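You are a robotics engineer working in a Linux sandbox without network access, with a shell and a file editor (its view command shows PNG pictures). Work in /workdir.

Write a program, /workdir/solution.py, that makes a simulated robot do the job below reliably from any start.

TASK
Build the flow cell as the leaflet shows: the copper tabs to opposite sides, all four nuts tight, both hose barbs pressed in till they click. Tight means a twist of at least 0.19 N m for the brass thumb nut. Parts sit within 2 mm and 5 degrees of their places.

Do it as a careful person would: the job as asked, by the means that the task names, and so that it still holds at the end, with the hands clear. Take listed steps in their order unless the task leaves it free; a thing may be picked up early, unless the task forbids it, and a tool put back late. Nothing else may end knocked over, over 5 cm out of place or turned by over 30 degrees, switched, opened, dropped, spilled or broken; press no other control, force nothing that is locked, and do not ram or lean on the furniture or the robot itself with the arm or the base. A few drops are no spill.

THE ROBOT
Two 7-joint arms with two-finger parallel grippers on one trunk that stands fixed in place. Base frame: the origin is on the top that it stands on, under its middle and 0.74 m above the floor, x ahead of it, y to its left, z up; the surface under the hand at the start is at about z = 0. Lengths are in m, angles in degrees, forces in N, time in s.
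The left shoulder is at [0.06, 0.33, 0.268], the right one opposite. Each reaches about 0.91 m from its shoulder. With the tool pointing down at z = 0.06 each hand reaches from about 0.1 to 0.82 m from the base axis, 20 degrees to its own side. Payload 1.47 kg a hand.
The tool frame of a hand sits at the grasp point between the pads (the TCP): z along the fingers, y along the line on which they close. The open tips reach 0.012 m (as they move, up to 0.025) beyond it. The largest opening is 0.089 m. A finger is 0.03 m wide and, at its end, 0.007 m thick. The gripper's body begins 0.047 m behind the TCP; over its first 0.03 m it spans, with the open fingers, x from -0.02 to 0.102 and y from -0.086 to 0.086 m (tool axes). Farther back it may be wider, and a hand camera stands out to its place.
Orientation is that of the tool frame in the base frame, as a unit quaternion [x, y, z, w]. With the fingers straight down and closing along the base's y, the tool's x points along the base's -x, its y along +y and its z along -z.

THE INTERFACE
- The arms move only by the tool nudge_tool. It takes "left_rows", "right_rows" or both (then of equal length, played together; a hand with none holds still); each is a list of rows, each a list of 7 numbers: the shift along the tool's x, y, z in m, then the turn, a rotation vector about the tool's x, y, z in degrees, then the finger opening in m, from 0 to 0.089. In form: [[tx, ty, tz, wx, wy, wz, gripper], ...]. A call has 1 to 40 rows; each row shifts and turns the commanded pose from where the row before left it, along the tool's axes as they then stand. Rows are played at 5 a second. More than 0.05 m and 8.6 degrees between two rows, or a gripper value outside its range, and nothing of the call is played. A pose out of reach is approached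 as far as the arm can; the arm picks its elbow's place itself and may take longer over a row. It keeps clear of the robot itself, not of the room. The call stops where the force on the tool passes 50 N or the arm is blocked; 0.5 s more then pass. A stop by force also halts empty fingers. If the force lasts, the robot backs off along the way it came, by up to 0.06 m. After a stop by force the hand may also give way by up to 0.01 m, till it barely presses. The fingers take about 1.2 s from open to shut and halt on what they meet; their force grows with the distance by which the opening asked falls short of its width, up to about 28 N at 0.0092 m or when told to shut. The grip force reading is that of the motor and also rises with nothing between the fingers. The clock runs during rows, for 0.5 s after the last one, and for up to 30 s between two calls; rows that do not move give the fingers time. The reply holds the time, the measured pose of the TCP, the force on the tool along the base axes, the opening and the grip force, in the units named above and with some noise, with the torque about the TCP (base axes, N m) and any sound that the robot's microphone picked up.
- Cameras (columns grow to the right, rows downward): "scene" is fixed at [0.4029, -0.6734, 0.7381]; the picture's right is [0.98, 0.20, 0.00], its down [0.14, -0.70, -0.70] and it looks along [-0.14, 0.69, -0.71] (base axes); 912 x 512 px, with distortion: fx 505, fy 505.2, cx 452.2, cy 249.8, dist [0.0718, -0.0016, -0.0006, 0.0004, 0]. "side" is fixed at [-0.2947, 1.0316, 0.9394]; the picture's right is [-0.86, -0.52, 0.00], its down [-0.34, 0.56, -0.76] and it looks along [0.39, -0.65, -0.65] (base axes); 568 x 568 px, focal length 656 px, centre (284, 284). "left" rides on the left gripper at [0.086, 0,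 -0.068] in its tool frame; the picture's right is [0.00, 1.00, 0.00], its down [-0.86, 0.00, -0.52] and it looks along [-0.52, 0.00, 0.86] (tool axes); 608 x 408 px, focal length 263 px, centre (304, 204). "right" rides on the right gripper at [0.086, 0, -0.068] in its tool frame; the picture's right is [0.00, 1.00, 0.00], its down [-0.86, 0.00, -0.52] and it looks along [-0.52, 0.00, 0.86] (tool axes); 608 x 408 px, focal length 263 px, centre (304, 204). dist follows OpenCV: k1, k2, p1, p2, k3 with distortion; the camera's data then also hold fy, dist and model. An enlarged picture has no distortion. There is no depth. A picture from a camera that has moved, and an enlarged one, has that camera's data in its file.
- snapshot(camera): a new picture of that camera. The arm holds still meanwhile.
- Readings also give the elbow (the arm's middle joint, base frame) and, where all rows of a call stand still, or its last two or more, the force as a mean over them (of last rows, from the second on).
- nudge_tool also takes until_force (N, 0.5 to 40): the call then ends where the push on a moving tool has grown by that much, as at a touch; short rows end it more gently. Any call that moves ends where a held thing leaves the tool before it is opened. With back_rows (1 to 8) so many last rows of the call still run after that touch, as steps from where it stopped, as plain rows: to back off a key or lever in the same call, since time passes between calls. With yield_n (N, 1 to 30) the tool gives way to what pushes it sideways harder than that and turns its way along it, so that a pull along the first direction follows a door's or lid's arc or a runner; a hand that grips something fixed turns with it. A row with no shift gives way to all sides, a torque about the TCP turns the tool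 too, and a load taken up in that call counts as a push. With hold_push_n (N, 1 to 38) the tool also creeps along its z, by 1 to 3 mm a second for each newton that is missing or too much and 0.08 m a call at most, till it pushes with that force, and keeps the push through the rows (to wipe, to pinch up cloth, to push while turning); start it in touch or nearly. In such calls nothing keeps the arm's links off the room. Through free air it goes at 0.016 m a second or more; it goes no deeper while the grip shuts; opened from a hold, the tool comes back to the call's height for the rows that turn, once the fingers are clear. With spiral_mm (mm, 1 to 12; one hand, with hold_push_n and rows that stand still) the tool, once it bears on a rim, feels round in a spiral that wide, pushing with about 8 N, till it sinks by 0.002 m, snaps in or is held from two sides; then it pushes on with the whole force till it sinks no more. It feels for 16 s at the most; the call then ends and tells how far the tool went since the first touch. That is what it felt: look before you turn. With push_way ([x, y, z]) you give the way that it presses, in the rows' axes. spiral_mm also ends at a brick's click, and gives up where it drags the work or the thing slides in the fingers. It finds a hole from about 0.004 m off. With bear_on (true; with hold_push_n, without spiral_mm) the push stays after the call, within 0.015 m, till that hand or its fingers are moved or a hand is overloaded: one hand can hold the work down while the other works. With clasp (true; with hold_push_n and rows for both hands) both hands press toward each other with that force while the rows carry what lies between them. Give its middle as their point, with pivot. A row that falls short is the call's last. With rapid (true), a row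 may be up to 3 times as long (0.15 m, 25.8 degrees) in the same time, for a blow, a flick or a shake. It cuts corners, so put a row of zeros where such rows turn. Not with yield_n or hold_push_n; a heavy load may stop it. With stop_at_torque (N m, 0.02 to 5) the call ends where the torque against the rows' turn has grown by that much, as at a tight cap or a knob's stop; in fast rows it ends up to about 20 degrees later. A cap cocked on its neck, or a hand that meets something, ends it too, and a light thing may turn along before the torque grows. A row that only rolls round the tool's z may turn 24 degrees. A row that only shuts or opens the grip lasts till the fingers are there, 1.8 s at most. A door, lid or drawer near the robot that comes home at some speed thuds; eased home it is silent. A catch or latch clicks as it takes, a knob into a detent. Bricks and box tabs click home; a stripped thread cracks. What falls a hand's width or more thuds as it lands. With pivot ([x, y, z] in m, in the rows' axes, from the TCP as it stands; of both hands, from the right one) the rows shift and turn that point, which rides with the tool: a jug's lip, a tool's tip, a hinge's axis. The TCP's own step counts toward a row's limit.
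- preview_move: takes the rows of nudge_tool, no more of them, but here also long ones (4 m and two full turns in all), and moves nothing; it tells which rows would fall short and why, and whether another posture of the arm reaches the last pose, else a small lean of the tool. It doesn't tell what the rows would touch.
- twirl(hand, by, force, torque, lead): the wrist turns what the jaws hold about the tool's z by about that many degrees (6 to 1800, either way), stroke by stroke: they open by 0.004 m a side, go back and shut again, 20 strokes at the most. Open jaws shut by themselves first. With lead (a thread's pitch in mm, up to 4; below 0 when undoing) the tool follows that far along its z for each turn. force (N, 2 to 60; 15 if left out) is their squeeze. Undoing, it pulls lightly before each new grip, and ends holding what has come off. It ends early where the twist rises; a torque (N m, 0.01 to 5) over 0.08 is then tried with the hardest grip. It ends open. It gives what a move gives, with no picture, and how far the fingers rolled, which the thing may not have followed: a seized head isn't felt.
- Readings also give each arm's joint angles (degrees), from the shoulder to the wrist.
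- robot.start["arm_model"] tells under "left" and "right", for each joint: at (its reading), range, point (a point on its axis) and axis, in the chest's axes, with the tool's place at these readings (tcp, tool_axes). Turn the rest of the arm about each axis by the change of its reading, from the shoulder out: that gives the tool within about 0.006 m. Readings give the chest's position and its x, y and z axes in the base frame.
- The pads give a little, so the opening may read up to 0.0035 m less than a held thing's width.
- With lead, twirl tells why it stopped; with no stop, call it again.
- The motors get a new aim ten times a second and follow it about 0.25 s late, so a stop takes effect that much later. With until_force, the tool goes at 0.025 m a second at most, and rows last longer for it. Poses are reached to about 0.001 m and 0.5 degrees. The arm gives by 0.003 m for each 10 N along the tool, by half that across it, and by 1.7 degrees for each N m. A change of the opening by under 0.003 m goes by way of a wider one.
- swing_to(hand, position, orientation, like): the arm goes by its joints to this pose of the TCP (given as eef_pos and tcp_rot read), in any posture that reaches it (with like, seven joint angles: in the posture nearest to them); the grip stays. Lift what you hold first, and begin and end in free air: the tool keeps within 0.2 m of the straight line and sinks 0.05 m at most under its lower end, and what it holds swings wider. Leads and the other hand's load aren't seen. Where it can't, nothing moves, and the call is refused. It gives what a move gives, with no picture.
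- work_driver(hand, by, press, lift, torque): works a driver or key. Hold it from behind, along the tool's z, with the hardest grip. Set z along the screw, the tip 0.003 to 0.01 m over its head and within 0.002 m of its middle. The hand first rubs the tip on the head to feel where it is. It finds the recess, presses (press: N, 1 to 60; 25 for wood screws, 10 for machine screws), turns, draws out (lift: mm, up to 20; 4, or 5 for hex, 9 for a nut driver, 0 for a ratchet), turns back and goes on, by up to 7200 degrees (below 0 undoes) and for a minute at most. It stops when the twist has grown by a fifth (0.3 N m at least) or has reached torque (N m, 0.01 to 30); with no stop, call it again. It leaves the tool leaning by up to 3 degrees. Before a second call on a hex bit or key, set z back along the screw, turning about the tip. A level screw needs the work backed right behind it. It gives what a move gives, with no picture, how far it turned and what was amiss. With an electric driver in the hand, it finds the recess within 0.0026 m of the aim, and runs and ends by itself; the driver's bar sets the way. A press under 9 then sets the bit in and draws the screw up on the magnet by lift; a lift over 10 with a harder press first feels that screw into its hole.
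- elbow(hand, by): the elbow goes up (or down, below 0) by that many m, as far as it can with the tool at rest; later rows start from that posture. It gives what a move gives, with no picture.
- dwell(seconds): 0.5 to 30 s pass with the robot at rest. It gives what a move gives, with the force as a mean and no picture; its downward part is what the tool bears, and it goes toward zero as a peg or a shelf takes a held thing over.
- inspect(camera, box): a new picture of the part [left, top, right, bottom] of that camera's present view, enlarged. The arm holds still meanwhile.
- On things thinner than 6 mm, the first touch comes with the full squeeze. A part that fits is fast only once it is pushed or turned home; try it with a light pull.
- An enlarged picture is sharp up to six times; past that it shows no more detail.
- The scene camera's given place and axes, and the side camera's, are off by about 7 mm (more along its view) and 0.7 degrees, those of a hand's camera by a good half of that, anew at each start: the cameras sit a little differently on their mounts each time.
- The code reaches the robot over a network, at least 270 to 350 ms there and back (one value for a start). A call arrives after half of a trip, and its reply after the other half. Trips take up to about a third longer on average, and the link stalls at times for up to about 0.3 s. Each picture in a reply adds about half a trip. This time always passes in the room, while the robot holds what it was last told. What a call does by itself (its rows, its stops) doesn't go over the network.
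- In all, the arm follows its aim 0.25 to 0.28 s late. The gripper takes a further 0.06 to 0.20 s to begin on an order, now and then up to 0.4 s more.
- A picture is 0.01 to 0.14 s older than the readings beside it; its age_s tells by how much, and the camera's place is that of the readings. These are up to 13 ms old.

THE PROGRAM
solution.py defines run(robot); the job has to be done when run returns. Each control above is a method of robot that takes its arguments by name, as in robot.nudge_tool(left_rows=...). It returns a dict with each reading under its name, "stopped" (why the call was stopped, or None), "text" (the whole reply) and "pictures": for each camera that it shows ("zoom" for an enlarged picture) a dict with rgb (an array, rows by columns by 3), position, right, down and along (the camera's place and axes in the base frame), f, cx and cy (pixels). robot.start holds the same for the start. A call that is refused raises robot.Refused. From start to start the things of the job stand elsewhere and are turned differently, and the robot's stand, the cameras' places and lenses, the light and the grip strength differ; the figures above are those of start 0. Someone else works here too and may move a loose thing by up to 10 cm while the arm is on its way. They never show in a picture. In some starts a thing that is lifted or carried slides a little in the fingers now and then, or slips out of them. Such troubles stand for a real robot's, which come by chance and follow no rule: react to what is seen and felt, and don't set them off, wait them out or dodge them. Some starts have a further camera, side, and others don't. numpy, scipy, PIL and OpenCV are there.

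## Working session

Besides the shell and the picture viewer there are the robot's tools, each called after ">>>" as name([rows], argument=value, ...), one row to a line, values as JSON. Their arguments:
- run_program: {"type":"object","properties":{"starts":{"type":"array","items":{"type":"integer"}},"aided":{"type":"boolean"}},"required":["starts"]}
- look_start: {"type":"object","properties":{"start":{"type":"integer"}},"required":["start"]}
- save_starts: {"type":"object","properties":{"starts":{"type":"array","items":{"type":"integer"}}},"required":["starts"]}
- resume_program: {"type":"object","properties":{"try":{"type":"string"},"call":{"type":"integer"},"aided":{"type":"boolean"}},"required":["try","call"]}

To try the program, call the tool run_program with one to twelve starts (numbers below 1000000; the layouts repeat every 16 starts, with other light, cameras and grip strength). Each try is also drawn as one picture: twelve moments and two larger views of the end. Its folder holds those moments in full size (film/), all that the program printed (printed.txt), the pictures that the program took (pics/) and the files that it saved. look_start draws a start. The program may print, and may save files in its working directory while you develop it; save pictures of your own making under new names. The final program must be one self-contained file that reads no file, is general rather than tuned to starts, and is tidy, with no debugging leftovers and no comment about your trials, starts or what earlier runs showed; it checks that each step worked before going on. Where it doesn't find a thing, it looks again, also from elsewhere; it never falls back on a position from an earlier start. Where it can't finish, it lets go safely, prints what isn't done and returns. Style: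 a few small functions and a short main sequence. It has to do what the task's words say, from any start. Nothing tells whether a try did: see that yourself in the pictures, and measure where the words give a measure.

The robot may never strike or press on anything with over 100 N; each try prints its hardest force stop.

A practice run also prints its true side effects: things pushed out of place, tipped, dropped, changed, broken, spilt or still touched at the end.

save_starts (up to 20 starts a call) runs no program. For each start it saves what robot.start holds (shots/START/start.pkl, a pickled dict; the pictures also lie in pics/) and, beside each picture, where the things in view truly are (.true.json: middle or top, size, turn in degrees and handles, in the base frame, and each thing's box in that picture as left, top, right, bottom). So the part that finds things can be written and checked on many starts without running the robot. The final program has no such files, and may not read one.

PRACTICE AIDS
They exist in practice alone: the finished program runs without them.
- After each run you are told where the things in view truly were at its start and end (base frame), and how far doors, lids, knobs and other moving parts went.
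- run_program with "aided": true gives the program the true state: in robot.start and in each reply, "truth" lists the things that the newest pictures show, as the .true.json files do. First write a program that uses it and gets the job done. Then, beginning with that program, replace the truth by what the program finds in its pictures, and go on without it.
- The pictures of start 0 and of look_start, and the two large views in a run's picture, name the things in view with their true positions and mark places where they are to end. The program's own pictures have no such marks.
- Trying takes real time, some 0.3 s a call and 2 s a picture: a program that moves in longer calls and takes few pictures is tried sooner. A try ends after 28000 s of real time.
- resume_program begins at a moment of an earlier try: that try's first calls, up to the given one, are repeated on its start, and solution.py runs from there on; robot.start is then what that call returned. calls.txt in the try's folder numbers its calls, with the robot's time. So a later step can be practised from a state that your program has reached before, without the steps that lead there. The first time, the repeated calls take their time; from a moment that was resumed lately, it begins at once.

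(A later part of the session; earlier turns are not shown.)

```bash
cd /workdir && ls && wc -l src/*.py && cat src/f_steps.py
```

```text
K.py
L.sh
N.py
S.sh
ba0.py
build.py
dbg.py
dev.py
e1.py
e2.py
e3.py
e4.py
ed.py
exp1.py
exp2.py
exp3.py
exp4.py
exp5.py
exp6.py
exp7.py
final_v5.py
final_v7.py
kin.py
kin0.py
lg.sh
lib0.py
mem.py
mock.py
mont.py
nt.py
ortho.py
p1.py
pics
runs
short.sh
shots
smoke.py
smoke.sh
solution.py
src
src_v1
src_v2
src_v3
src_v4
src_v5
src_v6
start0
t.py
t10.py
t11.py
t12.py
t13.py
t14.py
t15.py
t16.py
t17.py
t18.py
t19.py
t2.py
t20.py
t21.py
t22.py
t23.py
t24.py
t3.py
t30.py
t31.py
t32.py
t4.py
t5.py
t6.py
t7.py
t8.py
t9.py
t9b.py
truth.py
v
x1.py
x2.py
x3.py
x4.py
x5.py
  186 src/a_geometry.py
  191 src/b_vision.py
  201 src/c_finding.py
  220 src/d_arm.py
  251 src/e_bench.py
  604 src/f_steps.py
   54 src/g_main.py
 1707 total
# ---------------------------------------------------------------- looking

SWEEPS = {'left': ((90, (.1, .3, .5, .7, .9)), (-90, (.4, .2, 0))), 'right': ((-90, (-.2, -.4, -.6)), (90, (-.3, -.1, .1)))}


def survey(bench):
    """Takes pictures along the whole bench, each time from other places, and maps what is free of it."""
    offset, views = ((.36, 0, 0), (.31, -.06, 0), (.4, .05, 0))[bench.surveys % 3], []
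    bench.surveys += 1
    for hand in sorted(bench.hands, key=lambda hand: hand is not bench.busy):
        hand.grip, own = OPEN, []
        for yaw, places in SWEEPS[hand.name]:
            for y in places:
                with suppress(Trouble):
                    bench.travel(hand, hand.facing(offset + y * Y, yaw, 41, .48))
                    own.append(hand.look())
        if own:
            hand.lens.tint = np.median(np.concatenate([view.bench_samples() for view in own]), 0)[:2]
        views += own
    if not views:
        raise Trouble('the hands get nowhere to look round')
    chart(bench, views)
    return views


def chart(bench, views):
    """Notes the wall, big things, and where the bench top has small parts at most; far from the base, nothing counts as free."""
    heights, top = bulky(views, WHOLE_BENCH)[::4, ::4], overlay(views, WHOLE_BENCH, 'bench') > .6
    bench.wall, grid = WHOLE_BENCH[top.sum(1) * CELL > .25, 0, 0].max(initial=.6), WHOLE_BENCH[::4, ::4]
    if bench.able:
        heights = np.maximum(heights, .2 * (np.abs(grid[..., 1] - bench.base.pose.p[1]) > .64))
    lowest = cv2.erode(heights, np.ones((3, 3)))
    sides = [grid[(lowest < z - .03) & (z < heights)] + (z - .03) * Z for z in np.arange(.04, .28, .02)]
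    bench.tall = np.concatenate([(grid + heights[..., None] * Z)[heights > 0], *sides])
    blots = cv2.connectedComponents(np.uint8(~top))[1]
    room = cv2.distanceTransform(np.uint8(top | (np.bincount(blots.ravel())[blots] < 400)), cv2.DIST_L2, 5) * CELL
    bench.vacant = WHOLE_BENCH[::8, ::8][room[::8, ::8] > .06]
    note('wall', bench.wall)  #D


def calibrate(bench, hand):
    """Looks at the base from several sides: tells where it is, and how the hand's camera sits."""
    views, places, pose = [], [], bench.base.pose
    for slant, reach, aside in ((36, .22, .07), (48, .25, 0), (36, .22, -.07), (26, .2, 0), (40, .21, 0)):
        with suppress(Trouble):
            places.append(bench.viewpoint(hand, pose.p + .04 * Z, slant, reach, places, aside))
    if len(places) < 4:
        return
    for place in sorted(places, key=lambda place: wrap(place.yaw - hand.bearing(place))):
        with suppress(Trouble):
            bench.travel(hand, place)
            views.append(hand.look(bench.base.cloud))
    for reaches in ((.01, .008, .006, .005, .004), (.004, .003, .003, .002), FINE, FINE):
        pose, share = fit('base', pose, views, FLAT, reaches, lens=hand.lens)
    note('calibrated', hand.name, len(views), pose, share, hand.lens.error.p * 1e3, np.degrees(turn_of(hand.lens.error.R)) * 10)  #D
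    dump('calib', views=views, start=bench.base.pose)  #D
    if share > .6 and len(views) > 3:
        bench.base.pose = pose
        bench.able.append(hand)
    else:
        hand.lens.error = Pose()


def find_base(bench):
    """Finds the base, with its x axis to the robot's left, and calibrates the cameras on it."""
    for _ in range(3):
        views, bench.base = survey(bench), None
        spots = [pose for _, pose in spot('base', views, WHOLE_BENCH, (0,))
                 if bench.plausible('base', pose) and min(apart(pose, Pose(hand.shoulder)) for hand in bench.hands) < .6]
        pose, share = max([(pose, base_likeness(pose, views)) for pose in spots[:12]], key=share_of, default=(None, 0))
        note('base', pose, share)  #D
        if share > .38:
            bench.base = Thing('base', pose)
            for hand in sorted(bench.hands, key=lambda hand: hand is not bench.busy):
                calibrate(bench, hand)
            if bench.able:
                return views
    raise Trouble('the base is not found')


def list_parts(bench, views):
    """Lists the parts that are still wanted where the views show them."""
    chart(bench, views)
    bench.loose = []
    for kind in sorted(set(bench.wanted), key=lambda kind: (kind in ROUND, kind)):
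        found = []
        for score, pose in spot(kind, views, WHOLE_BENCH):
            doubts = sum(thing.kind == kind and thing.coincides(pose) for thing in bench.absent)
            found.append((-score * .4 ** (doubts + (apart(pose, bench.base.pose) > .55)), pose))
        for cost, pose in by_cost(found):
            if sum(thing.kind == kind for thing in bench.loose) < bench.wanted.count(kind) and bench.plausible(kind, pose):
                bench.loose.append(Thing(kind, pose))
                note('listed', kind, pose, -cost)  #D


def guess(bench, thing, views, expected):
    """Where wide views show a thing that was expected somewhere; three or more also show one that lies askew."""
    centre = expected.out(middle(thing.kind))
    if len(views) > 2:
        found = [pose for _, pose in hunt(thing.kind, views, bench.things(thing), centre)]
    else:
        spots = spot(thing.kind, views, level(centre[:2], (.16, .16), CELL), np.arange(0, .1 if expected.p[2] > .023 else .02, .013))
        found = [pose for _, pose in by_cost([(score * (3 * apart(pose, expected) - 1), pose) for score, pose in spots])]
    note('sighted', thing.kind, found[:3])  #D
    return next((pose for pose in found if bench.plausible(thing.kind, pose, thing)), expected)


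def stations(bench, first, thing):
    """Takes a hand from place to place round a thing, and then the other hand; yields the hand at each."""
    for hand in sorted(bench.able, key=lambda hand: hand is not first):
        places = []
        for slant, reach in ((42, .27),) * 4 + ((30, .27), (52, .33)):
            hand.grip = OPEN
            with suppress(Refusal):
                places.append(bench.viewpoint(hand, thing.middle, slant, reach, places))
                bench.travel(hand, places[-1])
                yield hand


def merit(fitted):
    """How much a fit says: a barb's edges show less well than others, and a small ring is met by chance."""
    pose, share, kind = fitted
    return share + .04 * (kind == 'barb') - (.05 + .1 * (10 < pose.tilt < 80)) * (kind == 'washer')


def locate(bench, first, thing):
    """Looks at a thing from two sides or more, and follows it if it was moved; tells if it was made out."""
    expected, wide, close, best = thing.pose, [], [], (thing.pose, 0, thing.kind)
    kinds = {'washer', 'barb'} & {*bench.wanted} if thing.kind in ('washer', 'barb') else {thing.kind}
    for count, hand in enumerate(islice(stations(bench, first, thing), 4), 1):
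        wide.append(hand.look())
        thing.pose = guess(bench, thing, wide, expected)
        close.append(hand.look(thing.cloud))
        if count > 1:
            dump(thing.kind, wide=wide, close=close, rough=thing.pose, expected=expected, covers=bench.covers(thing), known=[[t.kind, t.pose] for t in bench.things(thing)])  #D
            views = [near if near.inside(near.project(thing.cloud)).mean() > .7 else far for near, far in zip(close, wide)][-3:]
            fits = [(*estimate(kind, thing.pose, wide[-3:], views, bench.covers(thing), count > 2), kind) for kind in sorted(kinds)]
            best = max((best[0], best[1] - .06, best[2]), *fits, key=merit)
            note('measured', fits)  #D
            for view in views: sketch(best[2], view, [(best[2], best[0])], bench.covers(thing))  #D
            if merit(best) > .72 - .05 * (count > 2):
                break
    pose, _, kind = best
    if merit(best) > .45:
        thing.kind, thing.pose, thing.snags = kind, pose, np.r_[thing.snags, clutter(wide, kind, pose)]
    return merit(best) > .45


def measure(bench, thing, target=None):
    """Measures a loose part with the hand that is likely to take it."""
    listed = Thing(thing.kind, thing.pose)
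    hand = bench.plan(thing, target)[0] or min(bench.able, key=lambda hand: abs(apart(Pose(hand.shoulder), thing.pose) - .4))
    if not locate(bench, hand, thing):
        bench.loose = [other for other in bench.loose if other is not thing and not (thing.dropped and other.kind == thing.kind)]
        bench.absent.append(listed)
        raise Trouble('it is not where it seemed to be')
    if thing.kind != listed.kind:
        raise Trouble(f'what was taken for it is a {thing.kind}')


def follow_base(bench):
    """Finds the base again, near its place or by what lies on top of it."""
    views = [hand.look() for hand in islice(stations(bench, bench.busy, bench.base), 2)]
    top, before = [thing for thing in (bench.base, *bench.built) if thing.kind not in ROUND][-1], bench.base.pose
    spots = spot(top.kind, views, level(before.p[:2], (.16, .16), CELL), top.pose.p[2:]) if views else []
    fits = [(before, .45)]
    for pose in [before] + [pose for _, pose in spots[:3]]:
        bench.move_base(Pose(pose.p, rot('z', wrap(2 * (pose.yaw - before.yaw)) / 2) @ before.R))
        fits.append(polish('base', bench.base.pose, views, bench.covers(), 0, FLAT))
        bench.move_base(fit('base', bench.base.pose, views, FLAT, COARSE, covers=bench.covers())[0])
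        fits.append(polish('base', bench.base.pose, views, bench.covers(), 4, FLAT))
    note('followed', before, fits)  #D
    bench.move_base(max(fits, key=share_of)[0])
    for view in views: sketch('followed', view, [('base', bench.base.pose)], bench.covers())  #D


def track(bench, mark, view, thing):
    """Measures where the cell stands, by its base or its end plate, while thing hides a part of it."""
    covers = [(other.pose, SOLIDS[other.kind]) for other in (*bench.built, thing) if other is not mark]
    pose, share = polish(mark.kind, mark.pose, [view], covers, 8, NEAR)
    if share < .55:
        rough = fit(mark.kind, mark.pose, [view], FLAT, COARSE[2:], covers=covers)[0]
        further, more = polish(mark.kind, rough, [view], covers, 8, FLAT)
        pose, share = (further, more) if more > share + .1 else (pose, share)
    note('mark', pose, share)  #D
    if share < .45:
        sketch('lost' + thing.kind, view, [(mark.kind, pose)])  #D
        raise Trouble('the cell is not made out')
    bench.move_base(pose @ mark.pose.inverse() @ bench.base.pose)


def sight_cell(bench, hand, thing):
    """Measures the cell anew, and a part on or over it; tells if that part was made out."""
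    mark = next((other for other in bench.built if other.kind == 'end plate'), bench.base)
    view, place, held = hand.look(np.r_[thing.cloud, mark.cloud]), bench.base.pose.inverse() @ thing.pose, thing is bench.load
    dump('cell', view=view, base=bench.base.pose, kind=thing.kind, pose=thing.pose, covers=bench.covers(thing), held=held)  #D
    if thing.kind != 'end plate':
        track(bench, mark, view, thing)
    thing.pose = thing.pose if held else bench.base.pose @ place
    give = FREE / 10 if held else UPRIGHT if thing.kind in ROUND else SEATED
    pose, share = polish(thing.kind, thing.pose, [view], bench.covers(thing), 16, give)
    if thing.kind in ROUND and held and abs(pose.p[2] - thing.pose.p[2]) < .003:
        pose = fit(thing.kind, Pose([*pose.p[:2], thing.pose.p[2]], pose.R), [view], LEVEL, (.003, .002, *FINE))[0]
    note('cell', thing.kind, bench.base.pose.inverse() @ pose, share, 'world', pose, 'moved', np.linalg.norm(pose.p - thing.pose.p) * 1e3)  #D
    sketch('cell' + thing.kind, view, [(thing.kind, pose), (mark.kind, mark.pose)])  #D
    if share > .5:
        thing.pose = levelled(pose, 2.5 if held and thing.kind not in ROUND else 5)
    return share > .5


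# ---------------------------------------------------------------- handling

def lower(hand, goal, force=4):
    """Goes to goal by touch, the last of the way slowly; tells how far before it the hand was stopped."""
    if np.linalg.norm(goal.p - hand.aim.p) < .008 or not hand.move(backed(goal, .005), step=.004, until_force=force):
        hand.move(goal, step=.001, until_force=force)
    return (goal.p - hand.pose.p) @ goal.R[:, 2]


def approach(bench, thing, target):
    """Brings a hand over a measured thing, ready to grip it; gives that hand and its grip, if there is a way."""
    for _ in range(6):
        hand, grip = bench.plan(thing, target)
        if not hand:
            break
        hand.grip, tool = grip.width + PLAY, thing.pose @ grip.pose
        thing.failures.append((hand, tool.R))
        note('plan', hand.name, grip.cost, grip.pose, grip.width, grip.final, tool)  #D
        with suppress(Refusal):
            bench.travel(hand, backed(tool, .075), tool)
            return hand, grip
    return None, None


def way_out(bench, thing):
    """The level shift that takes a part farthest from the things round it, and that has not failed at this place."""
    points = np.r_[bench.obstacles(thing), thing.snags]
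    points = points[np.linalg.norm((points - thing.middle)[:, :2], axis=1) < .15]
    shifts = rot('z', np.arange(0, 360, 15)) @ X * .04
    crowding = np.array([sum(np.exp(-thing.gap(points - shift * part) / .006).sum() for part in (.3, .6, 1)) for shift in shifts])
    repeats = sum(unit(shifts) @ unit(shift) > .6 for pose, shift in thing.drags if apart(pose, thing.pose) < .006)
    return shifts[np.argmin(crowding + 1e4 * repeats)]


def drag(bench, thing):
    """Pulls a part away from what hems it in, with the finger tips pressed on its top."""
    shift, points, thing.failures = way_out(bench, thing), bench.obstacles(thing), []
    flat = thing.kind not in ROUND and thing.pose.tilt < 45
    width, yaw = (.062, thing.pose.yaw + 90) if flat else (.002, np.degrees(np.arctan2(shift[1], shift[0])) + 90)
    top = [*(thing.middle + .1 * shift)[:2], thing.cloud[:, 2].max() + tip(width)]
    tools = [(hand, Pose(top, down(yaw + spin))) for hand in bench.able for spin in range(0, 360, 180 if flat else 45)]
    ways = [(hand.strain(tool, tool + shift), hand, tool) for hand, tool in tools if bench.free(hand, tool, width, points, -.002)]
    thing.drags.append((thing.pose, shift))
    for _, hand, tool in by_cost(ways)[:4]:
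        hand.grip = width
        note('drag', hand.name, tool, shift * 1e3)  #D
< truncated lines 349-371 >
... < .4 or apart(pose, thing.pose) > .003):
        thing.failures.pop()
        raise Trouble('it has moved')
    if thing.pose.tilt < 20:
        hand.shift(backed(tool, .024))
    stacked = grip.final and bench.built and on_base and thing.pose.p[2] < bench.built[-1].cloud[:, 2].max() + .003
    early = lower(hand, backed(tool, max(.0003 - GRIPS[thing.kind][1], 0) if stacked else 0))
    note('early', early * 1e3)  #D
    if early > .0025:
        tips = product(np.linspace(-.014, .014, 12), np.array([1, -1]) * (grip.width / 2 + .008), [tip(grip.width) - .003])
        thing.snags = np.r_[thing.snags, hand.pose.out(list(tips))]
    if early > (.0055 if thing.kind == 'graphite' else .0035):
        raise Trouble('the fingers meet something beside it')
    if early > .001:
        hand.move(backed(hand.aim, .0005))
    if not hand.squeeze(grip.width) or abs(hand.width - grip.width) > (.004 if grip.final else .009):
        hand.set_grip(max(grip.width, hand.width) + PLAY)
        raise Trouble('the fingers missed it')
    thing.holders.append(hand)
    bench.load, bench.grip, thing.dropped, thing.failures = thing, grip._replace(width=hand.width), False, []
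    bench.held = grip.pose.inverse() + hand.pose.into(tool.p) * [1, 0, 1]


def lift(bench):
    """Takes the load up, and off the studs if it is among them."""
    hand = bench.busy
    hand.shift(hand.aim + .01 * Z, step=.005)
    points = (hand.pose @ bench.held).out(corners(SOLIDS[bench.load.kind]))
    if bench.base.gap(points).min() < .01:
        hand.shift(hand.aim + max(.01, .112 - points[:, 2].min()) * Z, step=.015)
    else:
        hand.shift(backed(hand.aim, .03))


def release(bench, height=0):
    """Lets go of the load and takes the hand up."""
    hand, thing = bench.busy, bench.load
    thing.pose, thing.snags, bench.load = hand.pose @ bench.held, np.zeros((0, 3)), None
    hand.set_grip(bench.grip.width + .007)
    hand.shift(backed(hand.aim, .014), step=.005)
    hand.shift(hand.aim + max(.04, height - hand.aim.p[2]) * Z)


def laying(bench, place, yaw, limit):
    """The tool's pose that has the load on the bench top, as level as it gets with the tool tilted by limit at most."""
    R, kind = rot('z', yaw) @ bench.held.R.T, bench.load.kind
    R = turned(unit(np.cross(R[:, 2], -Z)) * max(np.arccos(np.clip(-R[2, 2], -1, 1)) - np.radians(limit), 0)) @ R
    lowest = np.r_[bench.held.out(skin(kind)[0] + middle(kind)), corners(fingers(bench.grip.width))] @ R[2]
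    return Pose(place - [*R[:2] @ bench.held.out(middle(kind)), lowest.min()], R)


def set_down(bench):
    """Puts the load on a vacant piece of the bench, near the base."""
    lift(bench)
    hand, thing, places, points = bench.busy, bench.load, bench.vacant, bench.obstacles(bench.load)
    for other in bench.things(thing):
        places = places[other.gap(places) > .06]
    cost = np.linalg.norm(places - bench.base.pose.p, axis=1) + .5 * np.linalg.norm(places - hand.pose.p, axis=1)
    cost += 3 * sum(np.maximum(.28 - np.linalg.norm((places - arm.shoulder)[:, :2], axis=1), 0) for arm in bench.hands)
    cost += 3 * np.maximum(.22 - places[:, 0], 0) + 3 * np.maximum(places[:, 0] - bench.base.pose.p[0] - .12, 0)
    cost += 3 * np.maximum(.14 - KDTree(points[points[:, 2] > .05, :2]).query(places[:, :2])[0], 0)
    for limit in LEANS:
        tools = [(5 * cost[i], laying(bench, places[i], yaw, limit)) for i in np.argsort(cost)[:40:2] for yaw in range(0, 360, 30)]
        for effort, tool in by_cost([(far + bench.effort(hand, tool, bench.grip.width, points), tool) for far, tool in tools])[:15:5]:
            note('set down', effort, tool)  #D
            if effort < np.inf and bench.load:
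                with suppress(Refusal):
                    bench.travel(hand, tool + .04 * Z, tool)
                    lower(hand, tool + -.003 * Z)
                    return release(bench)
    raise Trouble('there is no room to put it down')


def tool_for(bench, seat, height):
    """The tool's pose that has the load over its seat at some height."""
    return bench.base.pose @ Pose([*seat.p[:2], height], seat.R) @ bench.held.inverse()


def load_height(bench):
    return (bench.busy.pose @ bench.held).p[2]


def firm(bench):
    """If the load still sits in the fingers as it was gripped, by their opening."""
    return abs(bench.busy.width - bench.grip.width) < .002


def line_up(bench):
    """Measures how the load sits in the fingers, and the cell under it."""
    hand, thing = bench.busy, bench.load
    thing.pose = hand.pose @ bench.held
    if hand.width < bench.grip.width - .006 or not sight_cell(bench, hand, thing):
        raise Trouble('it is no longer well held')
    bench.held = hand.pose.inverse() @ thing.pose


def enter(bench, seat, entry):
    """Brings the load over its pins or its hole, lines it up by sight and feels it in."""
    hand, drift = bench.busy, np.zeros(3)
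    lift(bench)
    bench.travel(hand, tool_for(bench, seat, .112), tool_for(bench, seat, seat.p[2]))
    line_up(bench)
    for radius in (.0025, .003, .004):
        if hand.move(tool_for(bench, seat, entry + .006), step=.01, until_force=6) and load_height(bench) > entry + .008:
            raise Trouble('something is in the way')
        line_up(bench)
        goal = tool_for(bench, seat, entry - .005)
        hand.shift(goal + .008 * Z)
        hand.move(goal, step=.001, until_force=8)
        note('entry', bench.base.pose.inverse() @ hand.pose @ bench.held)  #D
        for _ in range(2):
            if entry - .003 <= load_height(bench) < entry + .003 and firm(bench):
                hand.rub(goal + -drift, radius)
                drift += .8 * (hand.pose.p - goal.p) * [1, 1, 0]
                note('rubbed', bench.base.pose.inverse() @ hand.pose @ bench.held)  #D
        if load_height(bench) < entry - .003:
            return bench.move_base(bench.base.pose + (hand.pose.p - goal.p))
    raise Trouble('it does not go in')


def withstands(hand):
    """Tries what a hand grips with a light pull."""
    rest, pulled = hand.aim, hand.aim + .0035 * Z
    hand.move(pulled, pulled, pulled, step=.001)
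    pull = -hand.force[2]
    hand.move(rest, step=.001)
    return pull > 3.5


def press(bench, seat, again):
    """Presses the load on its seat; a barb ever harder, till it clicks. Tells if it is home."""
    hand, barb = bench.busy, bench.load.kind == 'barb'
    for force in (8, 14, 22, 30) if barb else (5,):
        hand.move(tool_for(bench, seat, seat.p[2] - .002 - force / 2500), step=.001, until_force=force)
        if hand.clicked or not barb:
            return True
    return again and withstands(hand)


def settle(bench, seat, again):
    """Lowers the load to its seat by touch, works a plate down, and lets go."""
    hand, thing, height = bench.busy, bench.load, seat.p[2]
    if load_height(bench) > height + .009:
        hand.move(tool_for(bench, seat, height + .005), step=.003, until_force=10)
    home = press(bench, seat, again)
    note('seated', bench.base.pose.inverse() @ hand.pose @ bench.held, hand.clicked)  #D
    stuck = thing.kind not in ('washer', 'barb') and load_height(bench) > height + .0035 and firm(bench)
    if stuck or thing.kind == 'end plate':
        hand.rub(tool_for(bench, seat, max(height - .0025, load_height(bench) - .005)), .003, 2.2 * (thing.kind not in ROUND))
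        hand.move(tool_for(bench, seat, height - .003), step=.001, until_force=5)
        note('reseated', bench.base.pose.inverse() @ hand.pose @ bench.held)  #D
    if load_height(bench) > height + .005 and thing.kind != 'washer' and firm(bench):
        raise Trouble('it does not go down')
    release(bench, .15)
    thing.pose = bench.base.pose @ seat
    if not home:
        raise Trouble('it has not clicked')


def excess(bench, thing, seat):
    """How far a measured thing stands above its seat at its worst corner; infinitely, if it is not over it."""
    pose, points = bench.base.pose.inverse() @ thing.pose, corners(SOLIDS[thing.kind][:1])
    turn = abs(wrap(pose.yaw - seat.yaw))
    turn = 0 if thing.kind in ROUND else turn if thing.kind == 'collector' else min(turn, 180 - turn)
    over = apart(pose, seat) < .0025 and pose.R[2, 2] > .996 and turn < 4 and pose.p[2] > seat.p[2] - .003
    return (pose.out(points) - seat.out(points))[:, 2].max() if over else np.inf


def in_place(bench, thing, seat):
    slack = .001 + .0002 * len(thing.holders) if thing.kind == 'end plate' else .0028
    note('excess', excess(bench, thing, seat) * 1e3)  #D
    return excess(bench, thing, seat) < slack


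def recover(bench):
    """After a mishap: puts down what is still held, and gets the hand clear."""
    hand, thing = bench.busy, bench.load
    if thing:
        with suppress(Trouble):
            hand.set_grip(hand.grip)
            if hand.holding:
                return set_down(bench)
    if bench.load:
        with suppress(Trouble):
            hand.set_grip(hand.grip)
            if hand.holding:
                lower(hand, hand.aim + -load_height(bench) * Z)
            release(bench)
        bench.load, thing.dropped, thing.pose = None, True, Pose([*thing.pose.p[:2], .035], rot('z', thing.pose.yaw))
    elif hand.pose.p[2] < .13:
        with suppress(Trouble):
            hand.shift(backed(hand.aim, .03), step=.01)
            hand.shift(hand.aim + .03 * Z)


def persist(bench, what, step, *arguments):
    """Repeats a step till it has worked; after a mishap near the base, which may have slid, it finds that again."""
    for _ in range(16):
        try:
            return step(bench, *arguments)
        except Trouble as trouble:
            print(f'{what}: {trouble}')
            note('TROUBLE', what, trouble)  #D
            near = bench.base.gap(bench.busy.pose.p) < .05
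            recover(bench)
            if near:
                with suppress(Trouble):
                    follow_base(bench)
    raise Trouble(f'{what} did not work')


def uncover(bench, thing):
    """Lays a graphite plate flat on the bench if it lies on other things; tells if it did."""
    if thing in bench.loose:
        measure(bench, thing)
        if thing.pose.tilt > 5 or thing.pose.p[2] > .005:
            take(bench, thing)
            set_down(bench)
            return True


def pick(bench, kind):
    """A loose part of some kind, first one that lies on top of others; looks round if none is known."""
    if not any(thing.kind == kind for thing in bench.loose):
        list_parts(bench, survey(bench))
    things = [thing for thing in bench.loose if thing.kind == kind]
    if not things:
        raise Trouble('none is in sight')
    return max(things, key=lambda thing: (thing.dropped, bench.base.gap(thing.middle) < .01, thing.pose.p[2] > .023))


def install(bench, kind, seat, entry):
    """Fetches a part and puts it in its place."""
    thing = pick(bench, kind)
    note('====', kind, thing.pose)  #D
    measure(bench, thing, bench.base.pose @ seat)
    if kind == 'barb' or not in_place(bench, thing, seat):
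        entered = seat.p[2] + excess(bench, thing, seat) < entry - .003
        take(bench, thing, bench.base.pose @ seat)
        effort, pose = bench.delivery(bench.busy, thing, bench.held, bench.base.pose @ seat)
        if not bench.grip.final or effort == np.inf:
            raise Trouble('it has to be gripped anew')
        facing = bench.base.pose.inverse() @ (Pose(pose.p, rot('z', thing.pose.yaw)) if entered else pose)
        if not entered:
            enter(bench, facing, entry)
        settle(bench, facing, entered)
        if not (locate if kind == 'end plate' else sight_cell)(bench, bench.busy, thing) or not in_place(bench, thing, seat):
            raise Trouble('it is not seen in its place')
    thing.pose = bench.base.pose @ seat
    bench.loose.remove(thing)
    bench.wanted.remove(kind)
    bench.built.append(thing)


def nut_grip(bench, nut):
    """The hand and its tool's pose that turn a nut most easily."""
    ways, points = [], bench.obstacles(nut)
    for hand in bench.able:
        tools = [nut.pose @ grasp('nut', spin) for spin in range(0, 360, 30)]
        strains = [min(hand.strain(tool), 6) for tool in tools]
        ways += [(strain + 2 * np.mean(strains) + .5 * (hand is not bench.busy), hand, tool)
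                 for strain, tool in zip(strains, tools) if bench.free(hand, tool + .002 * Z, ROUND_NUT, points, 0)]
    if not ways:
        raise Trouble('no hand gets at it')
    return by_cost(ways)[0][1:]


def visit(bench, nut):
    """Takes an open hand over a nut on its stud, and measures that nut anew; gives the hand."""
    hand, tool = nut_grip(bench, nut)
    hand.grip, place = ROUND_NUT, bench.base.pose.into(nut.pose.p)
    bench.travel(hand, tool + .03 * Z, tool)
    if sight_cell(bench, hand, nut) and abs(nut.pose.p[2] - place[2]) > .002:
        place[2] = np.clip(nut.pose.p[2], NUT_DOWN, NUT_UP)
    nut.pose = bench.base.pose @ Pose(place)
    return hand


def straddle(hand, nut):
    if lower(hand, Pose((nut.pose @ grasp('nut', 0)).p, down(hand.pose.yaw + 180))) > .003:
        raise Trouble('the fingers do not get round it')


def withdraw(hand):
    hand.shift(hand.aim + .01 * Z, step=.005)
    hand.shift(hand.aim + .025 * Z)


def run_down(bench, nut):
    """Turns a nut down quickly till it bears on its washer."""
    hand = visit(bench, nut)
    for _ in range(5):
        straddle(hand, nut)
        reply = hand.call('twirl', hand=hand.name, by=1500, lead=1, force=15, torque=.08)
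        nut.pose.p[2] = max(nut.pose.p[2] - reply['fingers rolled'] / 360e3, NUT_DOWN)
        if 'twist' in str(reply['stopped']) and nut.pose.p[2] < NUT_DOWN + .0035:
            return withdraw(hand)
    raise Trouble('it does not go down')


def room_to_turn(hand):
    """A stroke about the tool's z for which the arm has room: the pose that it starts from, and its angle."""
    for angle, part in product((60, 30), (.5, 1, 0)):
        ends = np.array([-part, 1 - part]) * angle
        start, end = [hand.aim @ Pose(R=rot('z', roll)) for roll in ends]
        if np.abs(hand.joints[6] - hand.side * ends).max() < 165 and not hand.hindrance(start, end):
            return start, angle
    raise Trouble('the hand has no room to turn it')


def wring(bench, nut, torques):
    """Turns a nut on in slow strokes, one for each torque, till two in a row end at theirs; tells how far they went."""
    hand = visit(bench, nut)
    straddle(hand, nut)
    (start, angle), rolled, stops = room_to_turn(hand), 0, 0
    for torque in torques:
        hand.shift(start)
        if not hand.squeeze(GRIPS['nut'][0]):
            raise Trouble('the fingers missed it')
        stopped = hand.move(hand.aim @ Pose(R=rot('z', angle)), turn=3.1, stop_at_torque=torque)
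        rolled, stops = rolled + wrap(start.yaw - hand.pose.yaw), stops + 1 if 'torque' in str(stopped) else 0
        hand.set_grip(ROUND_NUT)
        if stops == 2:
            withdraw(hand)
            return rolled
    raise Trouble('it does not get tight')
```

```bash
cd /workdir && cat src/g_main.py && cat build.py && cat smoke.sh && cat nt.py
```

```text
# ---------------------------------------------------------------- the job

def seat(height, place=(0, 0), yaw=0):
    return Pose(np.array([*place, height]) / 1000, rot('z', yaw))


PLATES = [('collector', seat(19), .069), ('graphite', seat(22), .069), ('gasket', seat(34), .069),
          ('membrane', seat(36.5), .069), ('gasket', seat(40.5), .069), ('graphite', seat(43), .069),
          ('collector', seat(55, yaw=180), .069), ('insulator', seat(58), .069), ('end plate', seat(63), .0945)]
WASHERS = [('washer', seat(75, stud), .0945) for stud in STUDS]
NUTS = [('nut', seat(1000 * NUT_UP, stud), .0945) for stud in STUDS]
BARBS = [('barb', seat(80.5, port), .089) for port in PORTS]
TIGHT = (.28, .28, .26, .26, .24, .24, .22, .22, .21, .21, .21)  # N m, stroke by stroke: a weak grip slips before the first


def prepare(bench):
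    """Finds the base and the parts, and takes the graphite plates off what they may cover."""
    list_parts(bench, find_base(bench))
    plates = [thing for thing in bench.loose if thing.kind == 'graphite']
    if any([persist(bench, 'uncovering the parts', uncover, plate) for plate in plates]):
        list_parts(bench, survey(bench))


def tighten(bench):
    """Runs the nuts down, then tightens them crosswise till none turns any more."""
    nuts = [thing for thing in bench.built if thing.kind == 'nut']
    for nut in nuts:
        persist(bench, 'running a nut down', run_down, nut)
    for torques in TIGHT[:1] * 8 + TIGHT, TIGHT, TIGHT:
        if max([persist(bench, 'tightening a nut', wring, nut, torques) for nut in nuts]) < 45:
            break


def put_in(bench, parts):
    for part in parts:
        persist(bench, f'putting in the {part[0]}', install, *part)


def run(robot):
    robot = Logged(robot)  #D
    bench, tight = Bench(robot), False
    bench.wanted = [kind for kind, _, _ in PLATES + WASHERS + NUTS + BARBS]
    try:
        prepare(bench)
        put_in(bench, PLATES + WASHERS + NUTS)
        tighten(bench)
        tight = True
        put_in(bench, BARBS)
        print('The flow cell is built.')
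    except Trouble as trouble:
        print(f'Stopped: {trouble}. Not put in: {", ".join(bench.wanted)}.' + ' The nuts are not tight.' * (not tight))
    for hand in bench.hands:
        with suppress(Trouble):
            bench.park(hand)
import sys,glob,re
parts=[open(f).read().rstrip('\n')+'\n' for f in sorted(glob.glob('/workdir/src/[a-z]_*.py'))]
s='\n\n'.join(parts)
if sys.argv[1:]==['final']:
    s=''.join(l for l in s.splitlines(True) if not l.rstrip().endswith('#D'))
else:
    s+='\n\n'+open('/workdir/dbg.py').read()
    for f in sys.argv[1:]: s+='\n'+open(f).read()
compile(s,'solution.py','exec')
open('/workdir/solution.py','w').write(s)
mkdir -p /tmp/m && cd /tmp/m && rm -f log.txt *.jpg *.pkl && python3 /workdir/smoke.py ${1:-0}
def tighten(bench): note('tighten skipped')
```

```bash
cd /workdir && cat src/d_arm.py && cat exp7.py && cat dbg.py
```

```text
# ---------------------------------------------------------------- arms

UPPER_ARM, FOREARM, WRIST = np.array([(.0525, 0, .293), (.3425, 0, .0775), (.076, 0, -.247)])
OPEN = .089


def down(yaw, lean=0):
    """The tool pointing down, its camera looking toward yaw, leaning about the line on which it closes."""
    return rot('z', yaw) @ np.diag([-1., 1, -1]) @ rot('y', lean)


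def wrap(degrees):
    return (degrees + 180) % 360 - 180


def tip(width):
    """How far the finger tips reach beyond the TCP."""
    return np.sqrt(.055 ** 2 - (width / 2 - .009) ** 2) - .03


def fingers(width):
    """The fingers as prisms in the tool frame."""
    half, end = 500 * width, 1000 * tip(width)
    parts = ((3.5, 3.5, end - 10, end), (5.5, 5.5, end - 26, end - 10), (12, 14, -47, end - 26))
    return mm(*[(0, side * (half + y), 15, b, 0, low, high) for side in (1, -1) for y, b, low, high in parts])


def gripper(width):
    """The fingers, the gripper's body, the camera and the wrist."""
    return np.r_[fingers(width), mm((0, 0, 20, 86, 0, -80, -47), (85, 0, 17, 47, 0, -100, -50),
                                    (30, 0, 68, 45, 20, -140, -72), disc(45, -290, -140))]


def inverse_kinematics(pose):
    """The postures of a right arm with its shoulder at the origin that reach a pose, and their elbows."""
    roll = np.tile(np.arange(-174, 175, 3.), 2)
    side = np.repeat([1, -1], len(roll) // 2)
    hand = pose.R @ np.diag([1., -1, -1]) @ rot('z', roll)
    wrist, axis = pose.p - hand @ WRIST, hand[:, :, 1]
    a, b = np.linalg.norm(UPPER_ARM), np.linalg.norm(FOREARM)
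    with np.errstate(invalid='ignore'):
        bend = np.arccos((np.sum(wrist ** 2, 1) - a * a - b * b) / (2 * a * b))
        bend = 90 + np.degrees(bend - np.arctan2(*UPPER_ARM[::-2]) + np.arctan2(*FOREARM[::-2]))
        span = rot('y', 90 - bend) @ UPPER_ARM + FOREARM
        flat = wrist - axis * np.sum(wrist * axis, 1)[:, None]
        cosine = span[:, :1] / np.linalg.norm(flat, axis=1)[:, None]
        along = unit(flat) * cosine + np.cross(axis, unit(flat)) * side[:, None] * np.sqrt(1 - cosine ** 2)
        up = (wrist - along * span[:, :1]) / span[:, 2:]
        fore = np.stack([along, np.cross(up, along), up], -1)
        upper, M = fore @ rot('y', 90 - bend), fore.transpose(0, 2, 1) @ hand
        angles = np.degrees([np.arctan2(upper[:, 1, 2], upper[:, 0, 2]), np.arccos(np.clip(upper[:, 2, 2], -1, 1)),
                             np.arctan2(upper[:, 2, 1], -upper[:, 2, 0]), np.radians(bend),
                             np.arctan2(M[:, 2, 1], M[:, 1, 1]), np.arctan2(M[:, 0, 2], M[:, 0, 0]) + np.pi / 2,
                             np.radians(roll)]).T
        angles = np.r_[angles, angles * [1, -1, 1, 1, 1, 1, 1] + [180, 0, 180, 0, 0, 0, 0]]
        return wrap(angles), np.tile(upper @ UPPER_ARM, (2, 1))


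class Hand:
    """One arm with its gripper and its camera."""

    def __init__(self, robot, name):
        self.robot, self.name, self.lens = robot, name, Lens()
        model, self.picture = robot.start['arm_model'][name], robot.start['pictures'][name]
        self.shoulder = np.add(robot.start['chest position'], model['point'][0])
        self.limits = np.array(model['range']).T
        self.side = 1 if name == 'left' else -1
        self.read(robot.start)
        self.aim, self.trail, self.grip, self.clicked = self.pose, [self.pose], min(self.width, OPEN), False
        self.mount = self.pose.inverse() @ View(self.picture, self.lens).told

    def read(self, reply):
        own = {key.split('_', 1)[1]: value for key, value in reply.items() if key.startswith(self.name + '_')}
        self.pose = Pose(own['eef_pos'], Rotation.from_quat(own['tcp_rot']).as_matrix())
        self.joints, self.elbow = np.array(own['joint angles']), np.array(own['elbow'])
        self.width, self.force = own['gripper_width'], np.array(own['ft_force'])

    def call(self, control, aim=None, **arguments):
        """Uses a control that moves the arm, and keeps track of the pose that the arm was told."""
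        try:
            reply = getattr(self.robot, control)(**arguments)
        except self.robot.Refused as refusal:
            raise Refusal(f'{control} was refused: {refusal}')
        self.read(reply)
        self.clicked = 'snap' in str(reply.get('heard'))
        if aim is None or reply['stopped']:
            aim = self.pose
        error = np.r_[self.pose.p - aim.p, turn_of(self.pose.R @ aim.R.T)]
        short = 'out of reach' in reply['text'] and np.linalg.norm(error * np.repeat((1, .1), 3)) > .006
        self.aim = self.pose if short else aim.nudged(.35 * error)
        if 'left the tool' in str(reply['stopped']):
            raise Trouble('it slipped out of the fingers')
        if short:
            raise Refusal(f'the {self.name} hand fell short')
        return reply

    def postures(self, pose):
        """The postures that reach a pose, the easiest first, and how awkward they are."""
        angles, elbows = inverse_kinematics(pose + -self.shoulder)
        angles[:, ::2] *= -self.side
        with np.errstate(invalid='ignore'):
            margins = np.minimum(angles - self.limits[0], self.limits[1] - angles)
            fine = (margins.min(1) > 3) & (np.abs(angles[:, 3] - 98) < 56) & (elbows[:, 2] > -.02)
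        angles, margins, elbows = angles[fine], margins[fine], elbows[fine]
        cost = np.sum(np.maximum(1 - margins / 25, 0) ** 2, 1) * 3 + (.3 - elbows[:, 2]) * 3
        cost += np.abs(angles[:, 4]) / 90 + np.abs(angles[:, 2]) / 200 + (np.maximum(70 - angles[:, 3], 0) / 20) ** 2
        return angles[np.argsort(cost)], np.sort(cost)

    def strain(self, *poses):
        """How awkward the hardest of some poses is."""
        return max(min(self.postures(pose)[1], default=np.inf) for pose in poses)

    def rows(self, path, step, turn):
        """The rows that lead along a path, each with the pose that it ends in."""
        rows, at = [], self.aim
        for goal in path:
            shift, angle = goal.p - at.p, turn_of(at.R.T @ goal.R)
            count = int(max(np.linalg.norm(shift) / step, np.degrees(np.linalg.norm(angle)) / turn) + 1)
            for _ in range(count):
                row = [*(shift @ at.R / count).tolist(), *np.degrees(angle / count).tolist(), self.grip]
                at = Pose(at.p + shift / count, at.R @ turned(angle / count))
                rows.append((row, at))
        return rows

    def hindrance(self, *path):
        """What keeps the arm from getting along a path from where it stands, if anything."""
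        text = self.robot.preview_move(**{self.name + '_rows': [row for row, _ in self.rows(path, 1, 170)]})['text']
        note('preview', text[:400]) if 'every row is in reach' not in text else None  #D
        return None if 'every row is in reach' in text else text

    def move(self, *path, step=.045, turn=8.5, **options):
        """Goes straight from pose to pose; tells why it stopped, if it did."""
        rows = self.rows([*path, path[-1]], step, turn)
        for first in range(0, len(rows), 40):
            batch, poses = zip(*rows[first:first + 40])
            reply = self.call('nudge_tool', poses[-1], **{self.name + '_rows': list(batch)}, **options)
            if reply['stopped']:
                return reply['stopped']

    def shift(self, *path, step=.045):
        """A move through free air, which nothing should stop."""
        stopped = self.move(*path, step=step)
        if stopped:
            raise Trouble(f'the {self.name} hand was {stopped}')

    def rub(self, centre, radius, twist=0):
        """Goes to and fro through centre in ever shorter strokes, each in another direction."""
        sizes = np.linspace(1, .3, 14)
        self.shift(centre, *[Pose(centre.p + rot('z', 164 * i) @ X * radius * size, rot('z', (-1) ** i * twist * size) @ centre.R)
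                             for i, size in enumerate(sizes)], centre, step=.0022)

        self.grip = float(np.clip(opening, 0, OPEN))
        self.call('nudge_tool', self.aim, **{self.name + '_rows': [[0] * 6 + [self.grip]] * 2})

    def squeeze(self, width):
        """Grips something about so wide, with the full force but no further; tells if there is something."""
        self.set_grip(width - .011)
        if self.holding and self.grip > max(self.width - .0065, .003):
            self.set_grip(self.width - .01)
        return self.holding

    @property
    def holding(self):
        return self.width > self.grip + .001

    def swing(self, pose, posture):
        """Changes the arm's posture on the way to a pose, in stages so that the tool strays little."""
        joints, route = self.joints, self.route(pose)
        stages = int(np.abs(posture - joints).max() / 70) + 1
        for stage in range(1, stages + 1):
            goal = route[(len(route) - 1) * stage // stages]
            goal += max(pose.p[2] - goal.p[2], 0) * Z
            like = joints + (posture - joints) * stage / stages
            if self.call('swing_to', goal, hand=self.name, position=goal.p.tolist(), like=like.tolist(),
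                         orientation=Rotation.from_matrix(goal.R).as_quat().tolist())['stopped']:
                raise Trouble(f'the {self.name} arm met something')

    def bearing(self, pose):
        return np.degrees(np.arctan2(*(pose.p - self.shoulder)[1::-1]))

    def route(self, goal):
        """A way to goal: round the arm's column, the wrist turning the way that it has room."""
        start = self.aim
        sweep = self.bearing(goal) - self.bearing(start)
        spin = wrap(goal.yaw - start.yaw) + np.array([0, 360, -360])
        spin = spin[np.argmin(np.abs(self.joints[6] + self.side * (spin - sweep)))]
        lean = turn_of(start.R.T @ rot('z', -spin) @ goal.R)
        least = min(.27, apart(start, Pose(self.shoulder)), apart(goal, Pose(self.shoulder)))
        path = []
        for s in np.linspace(0, 1, 2 + int(max(apart(start, goal) / .04, np.hypot(spin, np.degrees(np.linalg.norm(lean))) / 8))):
            p = start.p * (1 - s) + goal.p * s
            out = (p - self.shoulder) * [1, 1, 0]
            p += unit(out) * max(least - np.linalg.norm(out), 0)
            path.append(Pose(p, rot('z', spin * s) @ start.R @ turned(lean * s)))
        return path

    def tucked(self, pose):
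        """A pose set upright and drawn up and in toward the arm's column, where the arm has room to swing."""
        out = (pose.p - self.shoulder) * [1, 1, 0]
        return Pose(self.shoulder + unit(out) * np.clip(np.linalg.norm(out), .23, .34) + .06 * Z, down(pose.yaw + 180))

    def facing(self, target, yaw, slant, reach):
        """The tool pose whose camera sees target toward yaw, slant degrees from straight down."""
        R = down(yaw, np.degrees(np.arccos(self.mount.R[2, 2])) - slant)
        return Pose(target - R @ self.mount.out(reach * Z), R)

    def look(self, points=None):
        """Takes a picture, enlarged round some points if they are given."""
        if points is None:
            picture = self.robot.snapshot(camera=self.name)['pictures'][self.name]
        else:
            frame = View(self.picture, self.lens)
            frame.told = self.pose @ self.mount
            uv, size = frame.project(points), np.array(frame.rgb.shape[1::-1])
            half = size / 2 * np.clip(np.max((np.ptp(uv, axis=0) + 30) / size), 1 / 5, 1)
            middle = np.clip((uv.min(0) + uv.max(0)) / 2, half, size - half)
            box = np.r_[middle - half, middle + half].tolist()
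            picture = self.robot.inspect(camera=self.name, box=box)['pictures']['zoom']
        return View(picture, self.lens, [(self.pose, fingers(self.width))])
def run(robot):
    robot = Logged(robot); fixstart(robot)
    b = Bench(robot); h = b.busy = b.hands[1]; b.able = [h]
    h.lens.error = Pose(np.array(LE[:3]) / 1e3, turned(np.radians(LE[3:]) / 10))
    b.base = Thing('base', Pose([.31, .1805, 0], rot('z', 90)))
    b.built = [Thing(k, b.base.pose @ s) for k, s, _ in PLATES + WASHERS + NUTS]
    nut = b.built[-4]; nut.pose.p[2] = NUT_DOWN
    h.grip = .036; withdraw(h)
    for torques in TIGHT[:1] * 8 + TIGHT, TIGHT:
        note('WRUNG', wring(b, nut, torques), [t['yaw'] for t in robot.snapshot(camera='right')['truth'] if 'nut' in t['name']])
LE = [-1.5, 3.4, -4.3, 0.9, -1.4, -3.3]
import time as _time, pickle as _pickle, base64 as _b64
np.set_printoptions(precision=1,suppress=True,linewidth=220)
_S={'n':0,'t':0,'k':0}
def _f(x):
    if isinstance(x,Pose): return '(%.1f %.1f %.1f y%.1f t%.1f)'%(*(x.p*1e3),x.yaw,x.tilt)
    if isinstance(x,(float,np.floating)): return '%.3f'%x
    if isinstance(x,(list,tuple)): return '['+' '.join(map(_f,x))+']'
    return str(x)
def note(*a):
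    with open('log.txt','a') as f: f.write('%d %.0fs '%(_S['n'],_S['t'])+' '.join(map(_f,a))+'\n')
def sketch(tag,view,things,covers=()):
    im=view.rgb.copy()
    for kind,pose in things:
        for u,v in view.project(pose.out(visible_edges(kind,pose,view,covers)[0]))+.5: im[int(v),int(u)]=(0,255,0)
    _S['k']+=1;cv2.imwrite('k%03d_%d_%s.jpg'%(_S['k'],_S['n'],tag.replace(' ','')),im[...,::-1])
def _plain(x):
    if isinstance(x,View): return ('V',cv2.imencode('.png',x.rgb)[1],_plain(x.told),_plain(x.lens.error),x.lens.tint,x.f,x.centre,_plain(x.fingers))
    if isinstance(x,Pose): return ('P',x.p,x.R)
    if isinstance(x,(list,tuple)): return [_plain(y) for y in x]
    return x
def dump(tag,**kw):
    _pickle.dump({k:_plain(v) for k,v in kw.items()},open('d%04d_%s.pkl'%(_S['n'],tag.replace(' ','')),'wb'))
def keep(name,state):
    _pickle.dump(state,open('state_%d_%s.pkl'%(_S['n'],name),'wb'))
class Logged:
    def __init__(s,r): s._r=r;s.start=r.start;s.Refused=r.Refused
    def __getattr__(s,name):
        def call(**kw):
            _S['n']+=1
            with open('clock.txt','a') as f: f.write('%d %s %.2f %.2f %.2f\n'%(_S['n'],name,_S['t'],_time.time(),_time.process_time()))
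            try: r=getattr(s._r,name)(**kw)
            except s._r.Refused as e: note('  REFUSED',name,str(e)[:300]);raise
            _S['t']=r.get('time',_S['t'])
            if r.get('truth') and name in('snapshot','inspect'):
                import json
                with open('truth.txt','a') as f: f.write(json.dumps([_S['n'],r['truth']])+'\n')
            if name in('snapshot','inspect','preview_move'): return r
            h=kw.get('hand') or ('left' if 'left_rows' in kw else 'right' if 'right_rows' in kw else _S.get('h','left'));_S['h']=h
            opts={k:v for k,v in kw.items() if k not in('left_rows','right_rows','hand','position','orientation','like')}
            extra={k:(str(v).replace('the force on the tool changed by as much as was asked','FORCE').split('; the commanded')[0] if k=='stopped' else v) for k,v in r.items() if not k.startswith(('left_','right_','chest')) and k not in('text','truth','pictures','time') and 'allow' not in k and v is not None}
            note('   ',h[0],name[:5],len(kw.get(h+'_rows',())),opts or '',Pose(r[h+'_eef_pos'],Rotation.from_quat(r[h+'_tcp_rot']).as_matrix()),'F',np.array(r[h+'_ft_force']),'w%.1f/%.0f'%(r[h+'_gripper_width']*1e3,r[h+'_gripper_force']),'J',np.round(r[h+'_joint angles']).astype(int).tolist() if name=='swing_to' or len(kw.get(h+'_rows',()))>4 else '',extra or '',r['text'][-500:] if name=='twirl' and 0 else '')
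            return r
        return call

def fixstart(robot):
    """After a resume robot.start is only a reply: add what the true start holds."""
    st=dict(robot.start);robot.start=st
    for h in('left','right'):
        r=robot._r.snapshot(camera=h);st['pictures']=dict(st.get('pictures') or {},**r['pictures'])
    if 'left_eef_pos' not in st: st.update({k:v for k,v in robot._r.dwell(seconds=.5).items() if k!='pictures'});_S['n']+=1
    st.setdefault('arm_model',{h:dict(point=[[.06,y,0]],range=[[-175.0, 175.0], [-116.0, 118.0], [-175.0, 175.0], [-3.0, 181.0], [-175.0, 175.0], [-95.0, 178.0], [-175.0, 175.0]]) for h,y in(('left',.33),('right',-.33))});_S['n']+=2
```

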